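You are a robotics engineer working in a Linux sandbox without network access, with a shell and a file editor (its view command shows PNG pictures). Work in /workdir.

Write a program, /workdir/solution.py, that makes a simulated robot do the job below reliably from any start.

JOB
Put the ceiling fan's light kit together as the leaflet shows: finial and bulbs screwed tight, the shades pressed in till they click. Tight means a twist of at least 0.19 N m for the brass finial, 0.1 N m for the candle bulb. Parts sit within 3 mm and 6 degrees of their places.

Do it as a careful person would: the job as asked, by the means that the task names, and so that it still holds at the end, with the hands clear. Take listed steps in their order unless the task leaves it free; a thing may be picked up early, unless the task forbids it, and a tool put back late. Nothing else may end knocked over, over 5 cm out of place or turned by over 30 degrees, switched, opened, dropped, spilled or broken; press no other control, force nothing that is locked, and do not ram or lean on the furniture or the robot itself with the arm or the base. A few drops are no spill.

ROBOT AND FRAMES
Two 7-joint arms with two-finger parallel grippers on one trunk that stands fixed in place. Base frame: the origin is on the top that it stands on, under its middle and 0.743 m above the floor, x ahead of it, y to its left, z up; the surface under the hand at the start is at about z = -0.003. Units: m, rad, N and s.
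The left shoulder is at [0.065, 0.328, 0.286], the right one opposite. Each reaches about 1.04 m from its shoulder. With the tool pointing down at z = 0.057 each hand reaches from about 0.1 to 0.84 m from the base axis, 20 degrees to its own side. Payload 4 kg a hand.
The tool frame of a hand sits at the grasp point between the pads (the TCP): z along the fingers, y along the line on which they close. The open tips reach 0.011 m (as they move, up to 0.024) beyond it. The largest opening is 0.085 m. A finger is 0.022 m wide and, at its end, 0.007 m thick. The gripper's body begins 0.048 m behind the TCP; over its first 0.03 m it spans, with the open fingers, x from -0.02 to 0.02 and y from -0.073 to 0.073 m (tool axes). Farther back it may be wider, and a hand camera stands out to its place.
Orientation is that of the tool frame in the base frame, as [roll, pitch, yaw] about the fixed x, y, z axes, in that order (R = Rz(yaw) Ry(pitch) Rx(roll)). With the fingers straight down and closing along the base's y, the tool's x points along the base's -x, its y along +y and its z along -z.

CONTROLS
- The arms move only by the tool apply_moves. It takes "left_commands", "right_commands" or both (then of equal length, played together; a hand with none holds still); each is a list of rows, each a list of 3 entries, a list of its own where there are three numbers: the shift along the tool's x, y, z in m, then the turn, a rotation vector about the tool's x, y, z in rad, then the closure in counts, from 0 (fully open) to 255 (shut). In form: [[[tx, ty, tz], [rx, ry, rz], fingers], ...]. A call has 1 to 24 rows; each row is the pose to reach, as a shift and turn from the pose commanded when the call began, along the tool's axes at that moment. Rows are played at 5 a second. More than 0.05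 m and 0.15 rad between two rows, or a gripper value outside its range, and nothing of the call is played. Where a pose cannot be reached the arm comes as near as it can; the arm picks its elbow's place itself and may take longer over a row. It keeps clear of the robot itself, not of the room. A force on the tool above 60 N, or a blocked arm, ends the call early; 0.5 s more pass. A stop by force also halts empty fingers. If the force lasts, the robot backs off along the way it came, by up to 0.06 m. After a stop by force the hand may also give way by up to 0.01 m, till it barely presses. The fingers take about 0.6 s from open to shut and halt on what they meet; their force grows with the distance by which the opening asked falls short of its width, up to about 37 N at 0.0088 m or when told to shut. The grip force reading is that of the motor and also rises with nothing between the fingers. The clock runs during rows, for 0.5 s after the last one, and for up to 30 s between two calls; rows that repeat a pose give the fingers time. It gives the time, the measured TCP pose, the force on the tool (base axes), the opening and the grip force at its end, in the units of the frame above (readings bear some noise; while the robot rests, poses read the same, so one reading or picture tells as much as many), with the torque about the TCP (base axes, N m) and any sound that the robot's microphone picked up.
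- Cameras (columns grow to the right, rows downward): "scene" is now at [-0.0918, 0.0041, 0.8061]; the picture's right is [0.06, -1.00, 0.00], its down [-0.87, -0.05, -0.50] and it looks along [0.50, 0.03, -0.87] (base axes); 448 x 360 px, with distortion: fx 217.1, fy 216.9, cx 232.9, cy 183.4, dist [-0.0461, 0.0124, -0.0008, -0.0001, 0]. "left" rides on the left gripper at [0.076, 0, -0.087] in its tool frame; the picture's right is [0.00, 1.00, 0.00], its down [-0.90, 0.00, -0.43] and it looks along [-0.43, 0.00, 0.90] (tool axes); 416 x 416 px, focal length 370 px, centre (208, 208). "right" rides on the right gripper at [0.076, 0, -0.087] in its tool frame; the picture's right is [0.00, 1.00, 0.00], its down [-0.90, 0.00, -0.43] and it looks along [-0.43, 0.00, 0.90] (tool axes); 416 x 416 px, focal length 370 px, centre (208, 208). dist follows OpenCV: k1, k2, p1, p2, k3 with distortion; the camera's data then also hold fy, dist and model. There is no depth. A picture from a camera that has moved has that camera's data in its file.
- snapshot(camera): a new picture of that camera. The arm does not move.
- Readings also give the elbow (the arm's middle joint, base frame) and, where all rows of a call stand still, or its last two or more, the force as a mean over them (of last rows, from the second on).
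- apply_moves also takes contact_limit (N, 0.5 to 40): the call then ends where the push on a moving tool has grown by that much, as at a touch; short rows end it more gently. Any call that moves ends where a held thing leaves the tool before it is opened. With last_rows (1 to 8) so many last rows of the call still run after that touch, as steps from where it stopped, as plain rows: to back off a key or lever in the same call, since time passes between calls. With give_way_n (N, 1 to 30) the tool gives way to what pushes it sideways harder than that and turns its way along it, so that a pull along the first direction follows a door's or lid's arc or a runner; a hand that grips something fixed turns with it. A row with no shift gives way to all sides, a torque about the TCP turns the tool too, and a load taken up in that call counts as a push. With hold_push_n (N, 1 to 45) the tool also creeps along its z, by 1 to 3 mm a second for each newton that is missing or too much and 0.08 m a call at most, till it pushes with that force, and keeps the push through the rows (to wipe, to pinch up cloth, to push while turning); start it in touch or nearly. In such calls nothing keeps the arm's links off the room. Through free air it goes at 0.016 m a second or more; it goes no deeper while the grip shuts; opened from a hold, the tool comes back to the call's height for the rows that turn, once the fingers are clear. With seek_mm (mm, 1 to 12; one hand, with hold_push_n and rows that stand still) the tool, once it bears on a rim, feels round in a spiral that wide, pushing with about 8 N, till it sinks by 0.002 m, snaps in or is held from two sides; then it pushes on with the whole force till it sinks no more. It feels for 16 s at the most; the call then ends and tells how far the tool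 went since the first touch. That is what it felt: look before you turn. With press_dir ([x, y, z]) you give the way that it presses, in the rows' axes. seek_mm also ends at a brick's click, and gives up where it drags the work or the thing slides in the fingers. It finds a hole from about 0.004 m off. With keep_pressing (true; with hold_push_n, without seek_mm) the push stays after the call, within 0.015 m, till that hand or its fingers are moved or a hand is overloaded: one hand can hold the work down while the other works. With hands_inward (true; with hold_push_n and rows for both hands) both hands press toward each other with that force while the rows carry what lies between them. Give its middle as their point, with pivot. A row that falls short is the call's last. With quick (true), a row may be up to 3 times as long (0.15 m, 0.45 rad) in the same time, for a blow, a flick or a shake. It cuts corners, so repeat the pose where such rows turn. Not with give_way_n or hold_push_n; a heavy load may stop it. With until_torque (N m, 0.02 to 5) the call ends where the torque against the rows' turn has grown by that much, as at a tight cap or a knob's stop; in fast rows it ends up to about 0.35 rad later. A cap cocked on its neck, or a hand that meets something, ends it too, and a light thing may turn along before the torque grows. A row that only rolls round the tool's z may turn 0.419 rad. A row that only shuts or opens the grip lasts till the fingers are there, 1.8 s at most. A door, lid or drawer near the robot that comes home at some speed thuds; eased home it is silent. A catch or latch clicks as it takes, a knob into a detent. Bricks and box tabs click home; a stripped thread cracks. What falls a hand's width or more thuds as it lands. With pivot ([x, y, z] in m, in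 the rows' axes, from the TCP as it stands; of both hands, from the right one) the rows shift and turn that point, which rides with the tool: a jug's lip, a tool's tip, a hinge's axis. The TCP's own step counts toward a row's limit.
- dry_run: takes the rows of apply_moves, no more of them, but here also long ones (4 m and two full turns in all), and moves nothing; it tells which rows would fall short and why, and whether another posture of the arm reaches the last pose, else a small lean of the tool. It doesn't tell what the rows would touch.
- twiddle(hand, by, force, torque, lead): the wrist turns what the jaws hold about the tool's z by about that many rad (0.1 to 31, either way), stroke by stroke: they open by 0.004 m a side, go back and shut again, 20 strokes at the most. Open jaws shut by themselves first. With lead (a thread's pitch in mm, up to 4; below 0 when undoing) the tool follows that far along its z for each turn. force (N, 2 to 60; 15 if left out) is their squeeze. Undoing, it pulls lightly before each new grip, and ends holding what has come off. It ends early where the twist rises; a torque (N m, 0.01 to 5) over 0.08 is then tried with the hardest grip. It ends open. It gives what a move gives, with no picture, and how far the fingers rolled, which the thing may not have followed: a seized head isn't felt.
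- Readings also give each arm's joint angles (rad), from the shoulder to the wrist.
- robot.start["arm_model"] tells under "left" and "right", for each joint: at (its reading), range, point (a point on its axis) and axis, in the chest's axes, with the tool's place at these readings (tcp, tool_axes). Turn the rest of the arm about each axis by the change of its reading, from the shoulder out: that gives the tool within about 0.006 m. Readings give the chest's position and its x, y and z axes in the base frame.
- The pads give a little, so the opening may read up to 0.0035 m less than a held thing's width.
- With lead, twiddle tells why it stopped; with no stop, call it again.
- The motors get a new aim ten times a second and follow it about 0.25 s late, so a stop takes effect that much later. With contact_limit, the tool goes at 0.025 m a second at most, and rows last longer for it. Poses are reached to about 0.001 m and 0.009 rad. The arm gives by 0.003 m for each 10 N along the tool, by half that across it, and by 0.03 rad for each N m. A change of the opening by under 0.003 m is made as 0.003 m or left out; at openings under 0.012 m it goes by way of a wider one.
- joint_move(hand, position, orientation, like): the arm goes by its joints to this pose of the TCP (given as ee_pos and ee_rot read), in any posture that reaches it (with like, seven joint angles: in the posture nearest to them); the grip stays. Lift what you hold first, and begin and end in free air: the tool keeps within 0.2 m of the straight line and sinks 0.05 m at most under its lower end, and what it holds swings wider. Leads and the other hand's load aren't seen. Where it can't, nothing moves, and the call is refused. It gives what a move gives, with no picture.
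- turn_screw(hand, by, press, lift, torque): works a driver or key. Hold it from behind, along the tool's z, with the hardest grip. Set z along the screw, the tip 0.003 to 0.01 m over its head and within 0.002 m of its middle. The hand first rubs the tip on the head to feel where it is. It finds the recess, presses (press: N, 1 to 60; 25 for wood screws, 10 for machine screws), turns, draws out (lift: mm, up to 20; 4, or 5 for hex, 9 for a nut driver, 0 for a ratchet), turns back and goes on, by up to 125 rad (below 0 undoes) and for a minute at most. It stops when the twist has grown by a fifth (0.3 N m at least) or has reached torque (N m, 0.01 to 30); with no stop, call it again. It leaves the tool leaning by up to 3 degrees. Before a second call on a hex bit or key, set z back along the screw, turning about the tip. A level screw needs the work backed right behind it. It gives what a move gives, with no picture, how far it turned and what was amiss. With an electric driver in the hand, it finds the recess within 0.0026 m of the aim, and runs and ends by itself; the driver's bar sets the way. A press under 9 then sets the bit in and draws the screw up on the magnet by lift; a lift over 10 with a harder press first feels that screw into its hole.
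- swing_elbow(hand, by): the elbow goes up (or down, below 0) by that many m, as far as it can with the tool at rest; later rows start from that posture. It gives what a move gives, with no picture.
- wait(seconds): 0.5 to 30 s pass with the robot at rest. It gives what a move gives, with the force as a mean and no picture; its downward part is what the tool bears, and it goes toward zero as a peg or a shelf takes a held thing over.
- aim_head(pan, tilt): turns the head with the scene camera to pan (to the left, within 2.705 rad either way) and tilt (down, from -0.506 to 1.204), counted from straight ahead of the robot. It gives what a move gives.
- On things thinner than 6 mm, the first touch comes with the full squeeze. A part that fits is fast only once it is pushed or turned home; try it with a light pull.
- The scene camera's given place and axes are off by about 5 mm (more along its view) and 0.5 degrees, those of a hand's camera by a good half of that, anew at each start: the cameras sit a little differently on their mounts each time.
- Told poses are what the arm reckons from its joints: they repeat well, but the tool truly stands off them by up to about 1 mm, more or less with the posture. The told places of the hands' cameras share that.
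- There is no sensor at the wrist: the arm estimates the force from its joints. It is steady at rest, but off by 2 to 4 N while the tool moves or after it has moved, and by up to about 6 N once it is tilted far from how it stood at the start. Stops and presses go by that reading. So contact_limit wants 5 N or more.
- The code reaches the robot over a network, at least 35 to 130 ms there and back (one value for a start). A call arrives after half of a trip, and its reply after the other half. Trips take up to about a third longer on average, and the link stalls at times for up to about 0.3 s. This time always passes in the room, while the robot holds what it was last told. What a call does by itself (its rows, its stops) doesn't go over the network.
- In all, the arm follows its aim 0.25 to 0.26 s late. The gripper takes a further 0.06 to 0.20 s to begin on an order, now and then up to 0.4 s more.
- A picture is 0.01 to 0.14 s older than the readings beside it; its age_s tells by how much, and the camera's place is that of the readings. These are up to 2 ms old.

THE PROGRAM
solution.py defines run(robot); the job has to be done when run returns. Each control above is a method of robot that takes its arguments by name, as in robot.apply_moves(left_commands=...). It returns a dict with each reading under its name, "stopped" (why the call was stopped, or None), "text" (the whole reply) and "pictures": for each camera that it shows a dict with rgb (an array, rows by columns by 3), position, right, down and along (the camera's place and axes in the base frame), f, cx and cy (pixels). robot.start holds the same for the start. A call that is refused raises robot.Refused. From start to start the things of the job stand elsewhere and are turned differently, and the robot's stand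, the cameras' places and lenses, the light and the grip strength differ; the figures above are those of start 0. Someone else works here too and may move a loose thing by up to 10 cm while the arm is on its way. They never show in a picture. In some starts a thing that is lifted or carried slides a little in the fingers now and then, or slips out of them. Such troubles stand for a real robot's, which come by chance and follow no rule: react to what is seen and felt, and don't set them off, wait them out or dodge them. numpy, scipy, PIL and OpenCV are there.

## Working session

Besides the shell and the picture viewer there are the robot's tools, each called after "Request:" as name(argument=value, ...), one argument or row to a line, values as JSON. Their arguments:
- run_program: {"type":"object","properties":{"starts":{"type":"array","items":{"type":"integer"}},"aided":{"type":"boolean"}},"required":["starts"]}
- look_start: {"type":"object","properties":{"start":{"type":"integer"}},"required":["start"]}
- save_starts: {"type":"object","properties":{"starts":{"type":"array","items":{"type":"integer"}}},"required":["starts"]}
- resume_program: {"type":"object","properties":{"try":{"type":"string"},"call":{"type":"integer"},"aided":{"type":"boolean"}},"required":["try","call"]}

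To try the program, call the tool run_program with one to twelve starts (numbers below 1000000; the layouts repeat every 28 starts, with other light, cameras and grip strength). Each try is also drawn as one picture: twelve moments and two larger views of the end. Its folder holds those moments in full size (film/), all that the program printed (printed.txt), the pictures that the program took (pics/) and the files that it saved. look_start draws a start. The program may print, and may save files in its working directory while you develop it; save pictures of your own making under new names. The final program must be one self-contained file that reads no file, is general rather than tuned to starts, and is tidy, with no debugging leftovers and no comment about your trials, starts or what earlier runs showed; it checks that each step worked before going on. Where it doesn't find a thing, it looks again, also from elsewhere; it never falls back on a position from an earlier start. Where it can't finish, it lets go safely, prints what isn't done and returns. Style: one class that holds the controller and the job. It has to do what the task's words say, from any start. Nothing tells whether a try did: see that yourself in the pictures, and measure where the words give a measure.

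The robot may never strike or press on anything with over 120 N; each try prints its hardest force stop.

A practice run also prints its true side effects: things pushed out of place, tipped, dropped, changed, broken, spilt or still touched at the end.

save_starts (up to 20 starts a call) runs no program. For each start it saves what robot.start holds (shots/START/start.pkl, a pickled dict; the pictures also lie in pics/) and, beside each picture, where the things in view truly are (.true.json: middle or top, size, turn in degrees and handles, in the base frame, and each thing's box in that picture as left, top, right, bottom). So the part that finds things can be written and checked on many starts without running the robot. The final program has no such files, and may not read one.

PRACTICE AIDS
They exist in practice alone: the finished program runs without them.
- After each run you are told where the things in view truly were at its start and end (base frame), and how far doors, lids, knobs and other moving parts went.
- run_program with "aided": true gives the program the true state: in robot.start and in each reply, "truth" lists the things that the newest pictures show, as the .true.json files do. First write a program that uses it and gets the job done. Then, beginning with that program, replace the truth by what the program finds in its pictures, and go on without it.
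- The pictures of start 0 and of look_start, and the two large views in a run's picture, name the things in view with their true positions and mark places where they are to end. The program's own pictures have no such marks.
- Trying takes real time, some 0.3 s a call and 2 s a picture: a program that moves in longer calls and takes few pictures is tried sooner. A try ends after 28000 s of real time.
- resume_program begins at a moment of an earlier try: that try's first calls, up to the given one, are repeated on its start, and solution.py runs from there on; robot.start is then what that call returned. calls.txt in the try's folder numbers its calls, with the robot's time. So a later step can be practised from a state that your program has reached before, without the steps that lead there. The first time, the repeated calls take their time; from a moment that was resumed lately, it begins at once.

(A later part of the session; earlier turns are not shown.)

Request:
run_program(
  starts=[3,0,7],
  aided=true,
)

```text
start 3: the program ran to its end; ended at 717 s after 275 calls; force stops 0; side effects: fanlight bulb3 is still touched; picture: runs/027_start3/film.png
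truly, at the start (base frame, m): fan light fitter middle [0.467, 0.048, 0.039], turned -155.0 degrees; brass centre cover middle [0.282, 0.291, 0.015], turned 180.0 degrees; brass finial middle [0.199, 0.291, 0.021], turned 180.0 degrees; candle bulb middle [0.281, 0.226, 0.047], turned 180.0 degrees; candle bulb middle [0.143, 0.091, 0.014], turned 99.0 degrees; candle bulb middle [0.079, 0.186, 0.014], turned -51.0 degrees; candle bulb middle [0.229, 0.117, 0.019], turned 60.0 degrees; amber tulip shade middle [0.894, 0.22, 0.045], turned -124.0 degrees; amber tulip shade middle [0.753, 0.205, 0.045], turned 103.0 degrees; amber tulip shade middle [0.814, 0.054, 0.045], turned 166.0 degrees; amber tulip shade middle [0.69, 0.069, 0.045], turned -141.0 degrees; fan light leaflet middle [0.542, -0.239, 0.131], turned 162.0 degrees; bulb board middle [0.246, 0.212, 0.009], turned 180.0 degrees; shade board middle [0.766, 0.133, 0.001], turned 166.0 degrees
truly, at the end (base frame, m): fan light fitter middle [0.467, 0.051, 0.039], turned -157.0 degrees; brass centre cover middle [0.468, 0.052, 0.056], turned 140.0 degrees; brass finial middle [0.467, 0.051, 0.084], turned 102.0 degrees; candle bulb middle [0.502, 0.137, 0.089], turned -95.0 degrees; candle bulb middle [0.143, 0.091, 0.014], turned 99.0 degrees; candle bulb middle [0.079, 0.186, 0.014], turned -51.0 degrees; candle bulb middle [0.432, -0.034, 0.201], turned 168.0 degrees; amber tulip shade middle [0.894, 0.22, 0.045], turned -124.0 degrees; amber tulip shade middle [0.753, 0.205, 0.045], turned 103.0 degrees; amber tulip shade middle [0.814, 0.054, 0.045], turned 166.0 degrees; amber tulip shade middle [0.69, 0.069, 0.045], turned -141.0 degrees; fan light leaflet middle [0.542, -0.239, 0.131], turned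 162.0 degrees; bulb board middle [0.246, 0.212, 0.009], turned 180.0 degrees; shade board middle [0.766, 0.133, 0.001], turned 166.0 degrees
truly, parts that move: keep carton short first flap turns from 0 (shut) to 190 (open) degrees: 166.2 at the start, 166.2 to 166.2 on the way, 166.2 at the end; keep carton long rear flap turns from 0 (shut) to 190 (open) degrees: 186.4 at the start, 186.4 to 186.4 on the way, 186.4 at the end; keep carton long front flap turns from 0 (shut) to 190 (open) degrees: 165.7 at the start, 165.7 to 165.7 on the way, 165.7 at the end
solution.py:1269: RuntimeWarning: invalid value encountered in arccos
  return 'plan(%.1f %s direct=%s z=%s lean=%.0f)' % (x.worth, x.hand, x.direct, np.round(R[:, 2], 2), np.degrees(np.arccos(-x.held.R[2, 2])))
Setback: there is no clear way for the left arm.
Setback: the right arm can not go on: it found no way there; nothing moved.
Setback: the fitter is not where it was.
stopped early
t 716.6 cpu 55 calls 275 pics 62 undone ['bulb', 'bulb', 'bulb', 'shade', 'shade', 'shade', 'shade']

start 0: the program ran to its end; ended at 1320 s after 540 calls; force stops 0; side effects: none; picture: runs/027_start0/film.png
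truly, at the start (base frame, m): fan light fitter middle [0.435, 0.011, 0.037], turned 92.0 degrees; brass centre cover middle [0.293, 0.255, 0.013], turned 175.0 degrees; brass finial middle [0.177, 0.276, 0.013], turned -175.0 degrees; candle bulb middle [0.205, 0.163, 0.017], turned 116.0 degrees; candle bulb middle [0.247, 0.034, 0.012], turned -147.0 degrees; candle bulb middle [0.22, 0.2, 0.044], turned 175.0 degrees; candle bulb middle [0.248, 0.125, 0.017], turned -142.0 degrees; amber tulip shade middle [0.866, 0.186, 0.042], turned 103.0 degrees; amber tulip shade middle [0.721, 0.211, 0.042], turned 172.0 degrees; amber tulip shade middle [0.838, 0.039, 0.042], turned 129.0 degrees; amber tulip shade middle [0.705, 0.094, 0.042], turned 172.0 degrees; fan light leaflet middle [0.412, -0.238, 0.13], turned 175.0 degrees; bulb board middle [0.252, 0.183, 0.008], turned 175.0 degrees
truly, at the end (base frame, m): fan light fitter middle [0.432, 0.011, 0.037], turned 87.0 degrees; brass centre cover middle [0.432, 0.012, 0.053], turned 140.0 degrees; brass finial middle [0.432, 0.011, 0.08], turned -137.0 degrees; candle bulb middle [0.367, -0.049, 0.084], turned -101.0 degrees; candle bulb middle [0.372, 0.076, 0.084], turned 125.0 degrees; candle bulb middle [0.497, 0.071, 0.084], turned -113.0 degrees; candle bulb middle [0.492, -0.054, 0.084], turned -114.0 degrees; amber tulip shade middle [0.721, 0.211, 0.042], turned 172.0 degrees; amber tulip shade middle [0.838, 0.039, 0.042], turned 129.0 degrees; amber tulip shade middle [0.705, 0.094, 0.042], turned 172.0 degrees; fan light leaflet middle [0.412, -0.238, 0.13], turned 175.0 degrees; bulb board middle [0.252, 0.184, 0.008], turned 175.0 degrees; keep carton short first flap middle [0.397, -0.547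, 0.153], turned to 182.5 degrees (shut 0.0, open 190.0); keep carton long front flap middle [0.223, -0.738, 0.203], turned to 132.6 degrees (shut 0.0, open 190.0); shade board middle [0.772, 0.144, 0.0], turned 172.0 degrees
truly, parts that move: keep carton short first flap turns from 0 (shut) to 190 (open) degrees: 182.5 at the start, 182.5 to 182.5 on the way, 182.5 at the end; keep carton long front flap turns from 0 (shut) to 190 (open) degrees: 132.6 at the start, 132.6 to 132.6 on the way, 132.6 at the end
Setback: the left arm can not go on: it found no way there; nothing moved.
Setback: row 1 steps farther than a row can; nothing moved.
Setback: the bulb is not tight.
stopped early
t 1320.0 cpu 85 calls 540 pics 108 undone ['bulb', 'shade', 'shade', 'shade', 'shade']

start 7: the program ran to its end; ended at 549 s after 203 calls; force stops 0; side effects: fanlight bulb1 is still touched; picture: runs/027_start7/film.png
truly, at the start (base frame, m): fan light fitter middle [0.528, 0.113, 0.034], turned -94.0 degrees; brass centre cover middle [0.305, 0.333, 0.008], turned 178.0 degrees; brass finial middle [0.188, 0.317, 0.01], turned -40.0 degrees; candle bulb middle [0.276, 0.242, 0.013], turned 129.0 degrees; candle bulb middle [0.316, 0.152, 0.013], turned 56.0 degrees; candle bulb middle [0.199, 0.258, 0.013], turned 52.0 degrees; candle bulb middle [0.232, 0.16, 0.013], turned 118.0 degrees; amber tulip shade middle [0.895, 0.397, 0.039], turned -99.0 degrees; amber tulip shade middle [0.762, 0.348, 0.039], turned 66.0 degrees; amber tulip shade middle [0.855, 0.213, 0.039], turned -177.0 degrees; amber tulip shade middle [0.735, 0.186, 0.039], turned 10.0 degrees; fan light leaflet middle [0.555, -0.147, 0.124], turned -171.0 degrees;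 bulb board middle [0.265, 0.253, 0.002], turned 178.0 degrees
truly, at the end (base frame, m): fan light fitter middle [0.527, 0.114, 0.034], turned -96.0 degrees; brass centre cover middle [0.527, 0.115, 0.051], turned 117.0 degrees; brass finial middle [0.527, 0.114, 0.08], turned 178.0 degrees; candle bulb middle [0.276, 0.242, 0.013], turned 129.0 degrees; candle bulb middle [0.602, 0.178, 0.213], turned -161.0 degrees; candle bulb middle [0.198, 0.258, 0.013], turned 53.0 degrees; candle bulb middle [0.233, 0.16, 0.013], turned 118.0 degrees; amber tulip shade middle [0.895, 0.397, 0.039], turned -99.0 degrees; amber tulip shade middle [0.762, 0.348, 0.039], turned 66.0 degrees; amber tulip shade middle [0.855, 0.213, 0.039], turned -177.0 degrees; amber tulip shade middle [0.735, 0.186, 0.039], turned 10.0 degrees; shade board middle [0.788, 0.273, -0.006], turned -177.0 degrees; fan light leaflet middle [0.555, -0.147, 0.124], turned -171.0 degrees; bulb board middle [0.265, 0.253, 0.002], turned 178.0 degrees
truly, parts that move: keep carton short first flap turns from 0 (shut) to 190 (open) degrees: 180.5 at the start, 180.5 to 180.5 on the way, 180.5 at the end; keep carton long front flap turns from 0 (shut) to 190 (open) degrees: 179.2 at the start, 179.2 to 179.2 on the way, 179.2 at the end
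Setback: the fitter is not where it was.
Setback: the fitter is not where it was.
Setback: the fitter is not where it was.
stopped early
t 549.2 cpu 35 calls 203 pics 45 undone ['bulb', 'bulb', 'bulb', 'bulb', 'shade', 'shade', 'shade', 'shade']
```

```bash
cd /workdir && wc -l src/*.py dev/*.py && cat src/a_head.py src/b_arm.py
```

```text
Shade pinch (tool tilted 14deg w/ flare, TCP at rim height-2mm, mid-wall r=.0385*s/.984) holds upright; width reads .0041. Seated centre z .082 (s .984, table -.002); on cup rim .092. 29 N via inner-side pinch didn't tip fitter.
Sounds come as reply['heard'] (e.g. 'thud'). 'left_mean force' key exists for still rows. Rows are relative to COMMANDED pose (kept between calls unless stopped); after a press commanded is deeper than measured.
One-sided pinch press up to 44 N: NO click, no retention (1 mm reversible step at 19 N).
SHADE CLICK: release shade, press both sides of rim with fingertips (opening .076 at s=.984, vertical, TCP z .1377 at touch, rim z .1235) -> heard 'snap' at 23 N, 1 mm step. ~1.8 N per mm commanded.
Straight-poke capture only ~1-1.5 mm for cover/finial/bulb. Rim->seated depth: cover 34mm, finial 5mm, bulb 8.3mm. Released on rim => falls (floor!). Fitter didn't tip at 48 N on a socket (self-locking by finger friction).
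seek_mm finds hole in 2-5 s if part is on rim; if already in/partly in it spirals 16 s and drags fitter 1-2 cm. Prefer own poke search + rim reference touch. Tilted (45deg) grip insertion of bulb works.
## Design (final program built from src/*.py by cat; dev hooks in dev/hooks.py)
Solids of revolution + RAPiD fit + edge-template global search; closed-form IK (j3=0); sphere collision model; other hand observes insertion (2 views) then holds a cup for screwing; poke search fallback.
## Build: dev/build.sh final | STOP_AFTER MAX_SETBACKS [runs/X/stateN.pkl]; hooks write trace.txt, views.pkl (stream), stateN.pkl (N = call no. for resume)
   159 src/a_head.py
   207 src/b_arm.py
   257 src/c_see.py
   212 src/d_find.py
   411 src/e_job.py
    96 dev/base.py
    31 dev/e1.py
    22 dev/e10.py
    14 dev/e11.py
    11 dev/e12.py
    16 dev/e13.py
    17 dev/e14.py
    30 dev/e15.py
    30 dev/e16.py
    24 dev/e2.py
     8 dev/e3.py
    32 dev/e4.py
    30 dev/e5.py
    22 dev/e6.py
    21 dev/e7.py
    29 dev/e8.py
    21 dev/e9.py
    93 dev/hooks.py
    46 dev/off.py
     9 dev/sub.py
    32 dev/vis.py
  1880 total
"""Puts a ceiling fan's light kit together: cover, finial, four bulbs, four shades.

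Every part is a solid of revolution, and is found by matching its outline to the edges in
the hands' pictures. One hand fetches a part and sets it in while the other watches. Then
one hand holds the fitter while the other screws, or a hand presses till the click.
"""
import itertools
from types import SimpleNamespace as Record

import cv2
import numpy as np
from scipy.sparse.csgraph import dijkstra
from scipy.spatial.distance import cdist
from scipy.spatial.transform import Rotation

HANDS = ('left', 'right')
OTHER = {'left': 'right', 'right': 'left'}
UP = np.array([0.0, 0.0, 1.0])
DOWN_AXES = np.array([[0.0, 1, 0], [1, 0, 0], [0, 0, -1]])
NO_BALLS = np.zeros((0, 4))

# Sections as (radius, height) in mm for a kit of scale 1, from below outward, up and inward.
SECTION = {name: np.array(points) / 1000 for name, points in {
    'hub': [(0, 0), (66.1, 0), (66.1, 6.9), (51.7, 12), (51.7, 37.5), (44.4, 47.7), (4, 47.7), (4, 83.7),
            (0, 83.7)],
    'cup': [(0, 39), (26.2, 39), (26.2, 53.7), (23.9, 53.7), (22.2, 50.8), (22.2, 41), (10.8, 41),
            (10.8, 63.7), (5.9, 63.7), (5.9, 48), (0, 48)],
    'cover': [(5, 0), (35.9, 0), (35.9, 2.9), (33, 6), (16.9, 11), (16.9, 21.7), (5.2, 21.7), (5.2, 0)],
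    'finial': [(0, 13), (4.6, 13), (4.6, 0), (12.9, 0), (12.9, 21.3), (11.7, 26.9), (8.3, 31.9),
               (3.9, 34.9), (0, 34.9)],
    'bulb': [(0, 0), (5.4, 0), (5.4, 14.9), (8.8, 14.9), (14, 26.8), (15.6, 37), (16, 47.9), (15.3, 59.7),
             (10.8, 74.9), (3.7, 85.8), (0, 85.8)],
    'shade': [(18, 0), (21.2, 0), (21.2, 15.4), (28, 24.3), (33.9, 34.6), (36.9, 62.3), (43.4, 83.8),
              (39.6, 83.8), (34.5, 62), (31, 34), (17.8, 15), (17.8, 0)],
    'holder': [(6, 0), (13.5, 0), (13.5, 16.4), (6.1, 16.4), (6.1, 0)],
    'column': [(0, 0), (47, 0), (47, 170), (70, 230), (70, 330), (0, 330)],
    'mast': [(0, 0), (62, 0), (62, 25), (45, 30), (45, 250), (20, 900), (0, 900)],
}.items()}
CUP_CIRCLE = 0.0942
LEAFLET = np.array([[-0.21, 0, 0.003], [0.21, 0, 0.003], [0.21, -0.148, 0.26], [-0.21, -0.148, 0.26]])

# The leaflet's steps: each kind of part with its seats, the stud (None) or the cups.
SEATS = {'cover': [None], 'finial': [None], 'bulb': range(4), 'shade': range(4)}
# How high over the fitter's foot a part's lower end is: where it first may touch, on the
# seat's rim, dropped in, and home.
RISE = {'cover': Record(top=0.0837, rim=0.056, dropped=0.0477, home=0.0477),
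        'finial': Record(top=0.0837, rim=0.0837, dropped=0.0788, home=0.0694),
        'bulb': Record(top=0.0637, rim=0.0637, dropped=0.0554, home=0.049),
        'shade': Record(top=0.135, rim=0.052, dropped=0.0432, home=0.0422)}
THREAD = {'finial': 0.0015, 'bulb': 0.0025}
# Where the pads meet a part (radius, height), how thick it is there, how its wall flares, and
# by how many degrees the hand may lean off the part's axis.
GRIP = {'cover': Record(out=0, up=0.0175, width=0.0338, flare=0, leans=(0, 15, 30, 45)),
        'finial': Record(out=0, up=0.014, width=0.0258, flare=0, leans=(0, 20, 35, 45, 55, 65, 75, 90, 115)),
        'bulb': Record(out=0, up=0.048, width=0.032, flare=0, leans=(0, 20, 35, 45, 55, 65, 75, 90, 115)),
        'shade': Record(out=0.0383, up=0.073, width=0.004, flare=0.245, leans=range(-90, 91, 15))}
# Places on a pad: across it, and back from the finger's tip.
PAD_SPOTS = np.array([(0, 0.005), (0, 0.0065), (0, 0.008), (0, 0.011), (0, 0.015), (0.003, 0.008),
                      (-0.003, 0.008), (0.0045, 0.0065), (-0.0045, 0.0065), (0.006, 0.005), (-0.006, 0.005)])

# How far a first guess may be off along and about a thing's own axes, in m and rad.
SPREAD = {'fitter': [0.01, 0.01, 0.001, 0, 0, 0.1], 'leaflet': [0.02, 0.02, 0.002, 0, 0, 0.1],
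          'holder': [0.005, 0.005, 0.001, 0, 0, 0], 'cover': [0.005, 0.005, 0.004, 0.05, 0.05, 0],
          'finial': [0.004, 0.004, 0.004, 0.2, 0.2, 0], 'bulb': [0.005, 0.005, 0.005, 0.2, 0.2, 0],
          'shade': [0.005, 0.005, 0.004, 0.1, 0.1, 0]}
SEEN = 0.45
SEARCH_SPOTS = np.array([(0.2, 0.2, 0), (0.8, 0.2, 0), (0.5, 0.2, 0), (0.2, -0.1, 0), (0.8, -0.1, 0),
                         (0.5, -0.05, 0), (0.05, 0.15, 0)])

OPEN = 0.085
PADS = 30
ROOM = 0.025
ALOFT = 0.27
BACK = 0.06
CARRY = 0.165
TOUCH = 7
HARDEST = 44
TIGHT = 0.45
STROKE = 5.0
JOINT_WEIGHTS = np.array([1, 1, 1, 0.7, 0.35, 0.4, 0.15])
CAMERA_AT = np.array([0.076, 0, -0.087])
CAMERA_AXES = np.array([[0, -0.9026, -0.4305], [1, 0, 0], [0, -0.4305, 0.9026]])


def unit(v):
    return v / (np.linalg.norm(v, axis=-1, keepdims=True) + 1e-12)


def turn(vector):
    return Rotation.from_rotvec(vector).as_matrix()


def rotation_vector(matrix):
    return Rotation.from_matrix(matrix).as_rotvec()


def level(angle):
    return np.stack([np.cos(angle), np.sin(angle), np.zeros_like(angle, float)], -1)


def frame(z, x):
    """Axes with the given z, and with x as near to the given one as can be."""
    z = unit(z)
    x = unit(x - z * (z @ x))
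    return np.column_stack([x, np.cross(z, x), z])


def around(count):
    return np.arange(count) * 2 * np.pi / count


def spins(count):
    return turn(np.outer(around(count), UP))


def righting(axis):
    """The shortest turn that sets an axis upright."""
    return turn(unit(np.cross(axis, UP)) * np.arccos(np.clip(axis[2], -1, 1)))


def outside(one, two):
    """The distance from a corner's region, given the distances beyond its two faces."""
    return np.sqrt(np.maximum(one, 0) ** 2 + np.maximum(two, 0) ** 2) + np.minimum(np.maximum(one, two), 0)


def tip_reach(width):
    """How far the finger tips reach beyond the TCP at this opening."""
    return np.sqrt(0.0571 ** 2 - (width / 2 - 0.0054) ** 2) - 0.0324


def hand_balls(width):
    """Balls (x, y, z, radius in the tool frame) that stand for a hand; the pads come first."""
    tip, half = tip_reach(width), width / 2
    balls = [(x, side * (half + 0.0035), tip - z, 0.0035) for side in (-1, 1)
             for x in (-0.008, 0, 0.008) for z in (0.003, 0.011, 0.019, 0.027, 0.035)]
    for side in (-1, 1):
        balls += [(0, side * (half + 0.011), tip - 0.036, 0.011),
                  (0, side * (half + 0.018), tip - 0.052, 0.017),
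                  (0, side * (0.04 + width / 6), -0.068, 0.022)]
    return np.array(balls + [(0, 0, -0.076, 0.028), (0, 0, -0.11, 0.045), (0, 0, -0.16, 0.047),
                             (0.076, 0, -0.095, 0.033), (0.055, 0, -0.13, 0.03)])


class LightKit:
    """The controller and the job. A step that goes wrong raises RuntimeError and is tried anew."""

    def __init__(self, robot):
        self.robot, self.now = robot, robot.start
        self.arms = {hand: self.stretched_arm(hand) for hand in HANDS}
        self.closure = {hand: 0 for hand in HANDS}
        self.held = {hand: None for hand in HANDS}
        self.claimed = {hand: NO_BALLS for hand in HANDS}
        self.mount = {hand: np.zeros(6) for hand in HANDS}
        self.scale, self.table, self.floor = 1.0, 0.0, ALOFT
        self.fixed = [self.thing('mast', np.zeros(3), np.eye(3))]
        self.fixed += [self.thing('column', arm.base * [1, 1, 0], np.eye(3)) for arm in self.arms.values()]
        self.fitter, self.leaflet, self.loose, self.mounted, self.done = None, None, [], {}, set()
        self.hints, self.clicks = [], 0
        self.random = np.random.default_rng(0)

    # ------------------------------------------------------------------ readings and moves

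    def call(self, control, **arguments):
        self.now = getattr(self.robot, control)(**arguments)
        self.clicks += any(word in str(self.now.get('heard')) for word in ('snap', 'click'))
        return self.now['stopped']

    def pose(self, hand):
        return np.array(self.now[hand + '_ee_pos']), Rotation.from_euler('xyz', self.now[hand + '_ee_rot']).as_matrix()

    def joints(self, hand):
        return np.array(self.now[hand + '_joint angles'])

    def opening(self, hand):
        return self.now[hand + '_gripper_width']

    def play(self, hand, shifts, twists, **limits):
        rows = [[shift.tolist(), twist.tolist(), self.closure[hand]] for shift, twist in zip(shifts, twists)]
        return self.call('apply_moves', **{hand + '_commands': rows}, **limits)

    def grip(self, hand, width):
        closure = int(np.clip(round(255 * (1 - width / OPEN)), 0, 255))
        if closure != self.closure[hand]:
            self.closure[hand] = closure
            self.play(hand, np.zeros((2, 3)), np.zeros((2, 3)))

    def move(self, hand, p, R, step=0.03, **limits):
        """Takes the tool straight to a pose; with limits, tells whether they stopped it."""
        here, axes = self.pose(hand)
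        shift, twist = axes.T @ (p - here), rotation_vector(axes.T @ R)
        count = int(np.clip(np.ceil(max(np.linalg.norm(shift) / step, np.linalg.norm(twist) / 0.12)), 1, 24))
        shares = np.arange(1, count + 1)[:, None] / count
        stopped = self.play(hand, shares * shift, shares * twist, **limits)
        self.check_grip(hand)
        if stopped and not limits:
            raise RuntimeError(f'the {hand} arm was stopped: {stopped}')
        return stopped

    def check_grip(self, hand):
        part = self.held[hand]
        if part and abs(self.opening(hand) / (GRIP[part.kind].width * self.scale) - 1) > 0.25:
            if part.kind != 'shade' or not 0.0015 < self.opening(hand) < 0.012:
                self.held[hand] = None
                self.hints.append(self.pose(hand)[0])
                raise RuntimeError(f'the {part.kind} is not between the fingers')

    # ------------------------------------------------------------------ the arms' geometry

    def stretched_arm(self, hand):
        """An arm's joint axes and links with all its joints at zero, when it points straight up."""
        model = {key: np.array(value) for key, value in self.now['arm_model'][hand].items()}
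        R, axes, links = np.eye(3), [], []
        for at, axis, link in zip(model['at'], model['axis'], np.diff(np.vstack([model['point'], model['tcp']]), axis=0)):
            R = R @ turn(-at * axis)
            axes.append(np.round(R @ axis))
            links.append(R @ link)
        return Record(base=model['point'][0] + self.now['chest position'], axes=np.array(axes),
                      links=np.array(links), tool=R @ model['tool_axes'].T, ranges=model['range'])

    def links(self, hand, q):
        """For each posture, the places of the joints and the TCP, and the tool's axes."""
        arm = self.arms[hand]
        R, points = np.eye(3), [np.tile(arm.base, (len(q), 1))]
        for angles, axis, link in zip(q.T, arm.axes, arm.links):
            R = R @ turn(np.outer(angles, axis))
            points.append(points[-1] + R @ link)
        return np.stack(points, 1), R @ arm.tool

    def postures(self, hand, p, R):
        """For each pose, the two postures with the elbow up: the wrist bent one way and the other."""
        arm = self.arms[hand]
        neck, upper, fore, wrist = np.add.reduceat(arm.links[:, 2], [0, 1, 3, 5])
        x, y, z = (p - wrist * R[..., 2] - arm.base - neck * UP).T
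        elbow = np.arccos(np.clip((x * x + y * y + z * z - upper ** 2 - fore ** 2) / (2 * upper * fore), -1, 1))
        swing = np.arctan2(y, x)
        lean = np.arctan2(np.hypot(x, y), z) - np.arctan2(fore * np.sin(elbow), upper + fore * np.cos(elbow))
        rest = turn(np.outer(-lean - elbow, [0, 1, 0])) @ turn(np.outer(-swing, UP)) @ R @ arm.tool.T
        return arm.axes.sum(1) * np.array([
            np.column_stack([swing, lean, 0 * x, elbow, np.arctan2(way * rest[:, 1, 2], way * rest[:, 0, 2]),
                             way * np.arccos(np.clip(rest[:, 2, 2], -1, 1)),
                             np.arctan2(way * rest[:, 2, 1], -way * rest[:, 2, 0])]) for way in (1, -1)])

    def leeway(self, hand, q):
        """How far each posture keeps from the joints' ends and from a stretched elbow."""
        low, high = self.arms[hand].ranges.T
        return np.minimum(np.minimum(q - low, high - q).min(-1), q[..., 3] - 0.25)

    def arm_balls(self, hand, q, width, load=None):
        """For each posture, balls that stand for the hand, what it holds and the arm."""
        joints, R = self.links(hand, q)
        local = hand_balls(width)
        for section, p, axes in self.solids(load) if load else []:
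            skin = (section[:, :1, None] * level(around(6)) + section[:, 1:, None] * UP).reshape(-1, 3)
            local = np.vstack([local, np.column_stack([p + skin @ axes.T, np.full(len(skin), 0.004)])])
        points, radii = [joints[:, 7:] + np.einsum('nij,bj->nbi', R, local[:, :3])], [local[:, 3]]
        for first, last, shares, sizes in ((1, 3, (0.42, 0.6, 0.8, 1), (0.06, 0.055, 0.07, 0.08)),
                                           (3, 5, (0.25, 0.5, 0.75, 1), (0.065, 0.05, 0.05, 0.065)),
                                           (5, 7, (0.17, 0.33), (0.055, 0.045))):
            points.append(joints[:, [first]] + np.array(shares)[:, None] * (joints[:, [last]] - joints[:, [first]]))
            radii.append(sizes)
        return np.dstack([np.hstack(points), np.tile(np.concatenate(radii), (len(q), 1))])

    def standing_balls(self, hand, load=None):
        return self.arm_balls(hand, self.joints(hand)[None], self.opening(hand), load)[0]

    def clearance(self, hand, balls, alone=False):
        """How far each of an arm's balls keeps from the room, the things and, unless alone, the other arm."""
        ground = np.interp(balls[..., 1], [-0.36, -0.28, 0.55, 0.7], [ALOFT, self.floor, self.floor, ALOFT])
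        gap = np.minimum(self.gaps(balls, self.things()), balls[..., 2] - balls[..., 3] - ground)
        if not alone:
            other = np.vstack([self.standing_balls(OTHER[hand], self.held[OTHER[hand]]), self.claimed[OTHER[hand]]])
            apart = (cdist(balls.reshape(-1, 4)[:, :3], other[:, :3]) - other[:, 3]).min(1)
            gap = np.minimum(gap, apart.reshape(gap.shape) - balls[..., 3] - 0.01)
        return gap

    def stances(self, hand, stops, R, width, alone=True, overlap=0.0):
        """Rates tool axes with which the hand is to pass straight through some stops.

        Gives for each the posture at its first stop, and its merit: 0 at best, and minus
        infinity where it can't be done. The pads may seem to overlap things by that much.
        """
        q = np.array([self.postures(hand, np.broadcast_to(p, (len(R), 3)), R) for p in stops])
        leeway = self.leeway(hand, q).min(0)
        able = (leeway > 0.12) & (np.ptp(q, axis=0).max(-1) < 1.2)
        merit = np.full(able.shape, -np.inf)
        if able.any():
            gap = np.min([self.clearance(hand, self.arm_balls(hand, at[able], width), alone) for at in q], 0)
            clear = (gap[:, :PADS].min(1) > -overlap) & (gap[:, PADS:].min(1) > 0.001)
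            merit[able] = np.where(clear, 100 * (gap[:, PADS + 7:].min(1) - ROOM), -np.inf)
        merit -= 5 * np.maximum(0.5 - leeway, 0) + 10 * np.maximum(0.4 - np.abs(q[..., 5]).min(0), 0)
        merit -= 0.5 * np.linalg.norm((q[0] - self.joints(hand)) * JOINT_WEIGHTS, axis=-1)
        return q[0][merit.argmax(0), np.arange(len(R))], merit.max(0)

    # ------------------------------------------------------------------ ways through the air

    def route(self, hand, goal):
        """Postures through which the arm gets to the goal clear of everything, or None."""
        def gaps(q):
            return self.clearance(hand, self.arm_balls(hand, q, self.opening(hand), self.held[hand]))

        def passable(one, two):
            count = 3 + int(np.abs((nodes[one] - nodes[two]) * JOINT_WEIGHTS).sum() / 0.04)
            gap = gaps(np.linspace(nodes[one], nodes[two], count))
            return np.all(gap.min(1) > min(gap[0].min(), gap[-1].min()) - 0.004)

        ends = np.array([self.joints(hand), goal])
        joints, R = self.links(hand, ends)
        vias = [self.postures(hand, joints[:, 7] + lift * UP - back * R[..., 2], R).reshape(-1, 7)
                for lift, back in ((0.05, 0), (0.12, 0), (0.22, 0), (0.03, 0.07), (0.1, 0.1))]
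        vias.append(np.linspace(*ends, 150) + self.random.normal(size=(150, 7)) * [0.4, 0.35, 0, 0.35, 0.5, 0.5, 0.7])
        vias = np.vstack(vias)
        nodes = np.vstack([ends, vias[(self.leeway(hand, vias) > 0.1) & (gaps(vias).min(1) > ROOM - 0.004)]])
        costs, passed = cdist(nodes * JOINT_WEIGHTS, nodes * JOINT_WEIGHTS) + 0.2, set()
        for _ in range(600):
            lengths, onward = dijkstra(costs, indices=1, return_predecessors=True)
            if np.isinf(lengths[0]):
                break
            path = [0]
            while path[-1] != 1 and ((path[-1], onward[path[-1]]) in passed or passable(path[-1], onward[path[-1]])):
                passed.add((path[-1], onward[path[-1]]))
                path.append(onward[path[-1]])
            if path[-1] == 1:
                return nodes[path[1:]]
            costs[path[-1], onward[path[-1]]] = costs[onward[path[-1]], path[-1]] = np.inf
        return None

    def swing(self, hand, goal, halvings=3):
        """Moves the joints evenly to a posture, in legs on which the tool goes nearly straight."""
        q = np.linspace(self.joints(hand), goal, 9)
        joints, R = self.links(hand, q)
        tcp = joints[:, 7]
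        sinks = min(tcp[0, 2], tcp[-1, 2]) - tcp[:, 2].min()
        strays = np.linalg.norm(tcp - np.linspace(tcp[0], tcp[-1], 9), axis=1).max()
        if not halvings or sinks < 0.035 and strays < 0.15:
            try:
                stopped = self.call('joint_move', hand=hand, position=tcp[-1].tolist(), like=goal.tolist(),
                                    orientation=Rotation.from_matrix(R[-1]).as_euler('xyz').tolist())
            except self.robot.Refused as refusal:
                if not halvings:
                    raise RuntimeError(f'the {hand} arm can not go on: {refusal}') from None
            else:
                self.check_grip(hand)
                if stopped:
                    raise RuntimeError(f'the {hand} arm was stopped: {stopped}')
                return
        self.swing(hand, q[4], halvings - 1)
        self.swing(hand, goal, halvings - 1)

    def travel(self, hand, goals, merits=(0,)):
        """Goes to the best of the postures to which there is a way, and tells which that is."""
        for choice in np.argsort(merits)[::-1][:4]:
            way = self.route(hand, goals[choice]) if np.isfinite(merits[choice]) else None
            if way is not None:
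                for posture in way:
                    self.swing(hand, posture)
                return choice
        raise RuntimeError(f'there is no clear way for the {hand} arm')

    def park(self, hand):
        """Takes an arm up and out to its own side."""
        arm = self.arms[hand]
        rest = np.array([0.55 * np.sign(arm.base[1]), -0.1, 0, 1.5, 0, 1.6, 0]) * arm.axes.sum(1)
        rest[6] = np.clip(self.joints(hand)[6], -2, 2)
        self.claimed[hand] = NO_BALLS
        if np.abs(self.joints(hand) - rest).max() > 0.2:
            self.travel(hand, [rest])
```

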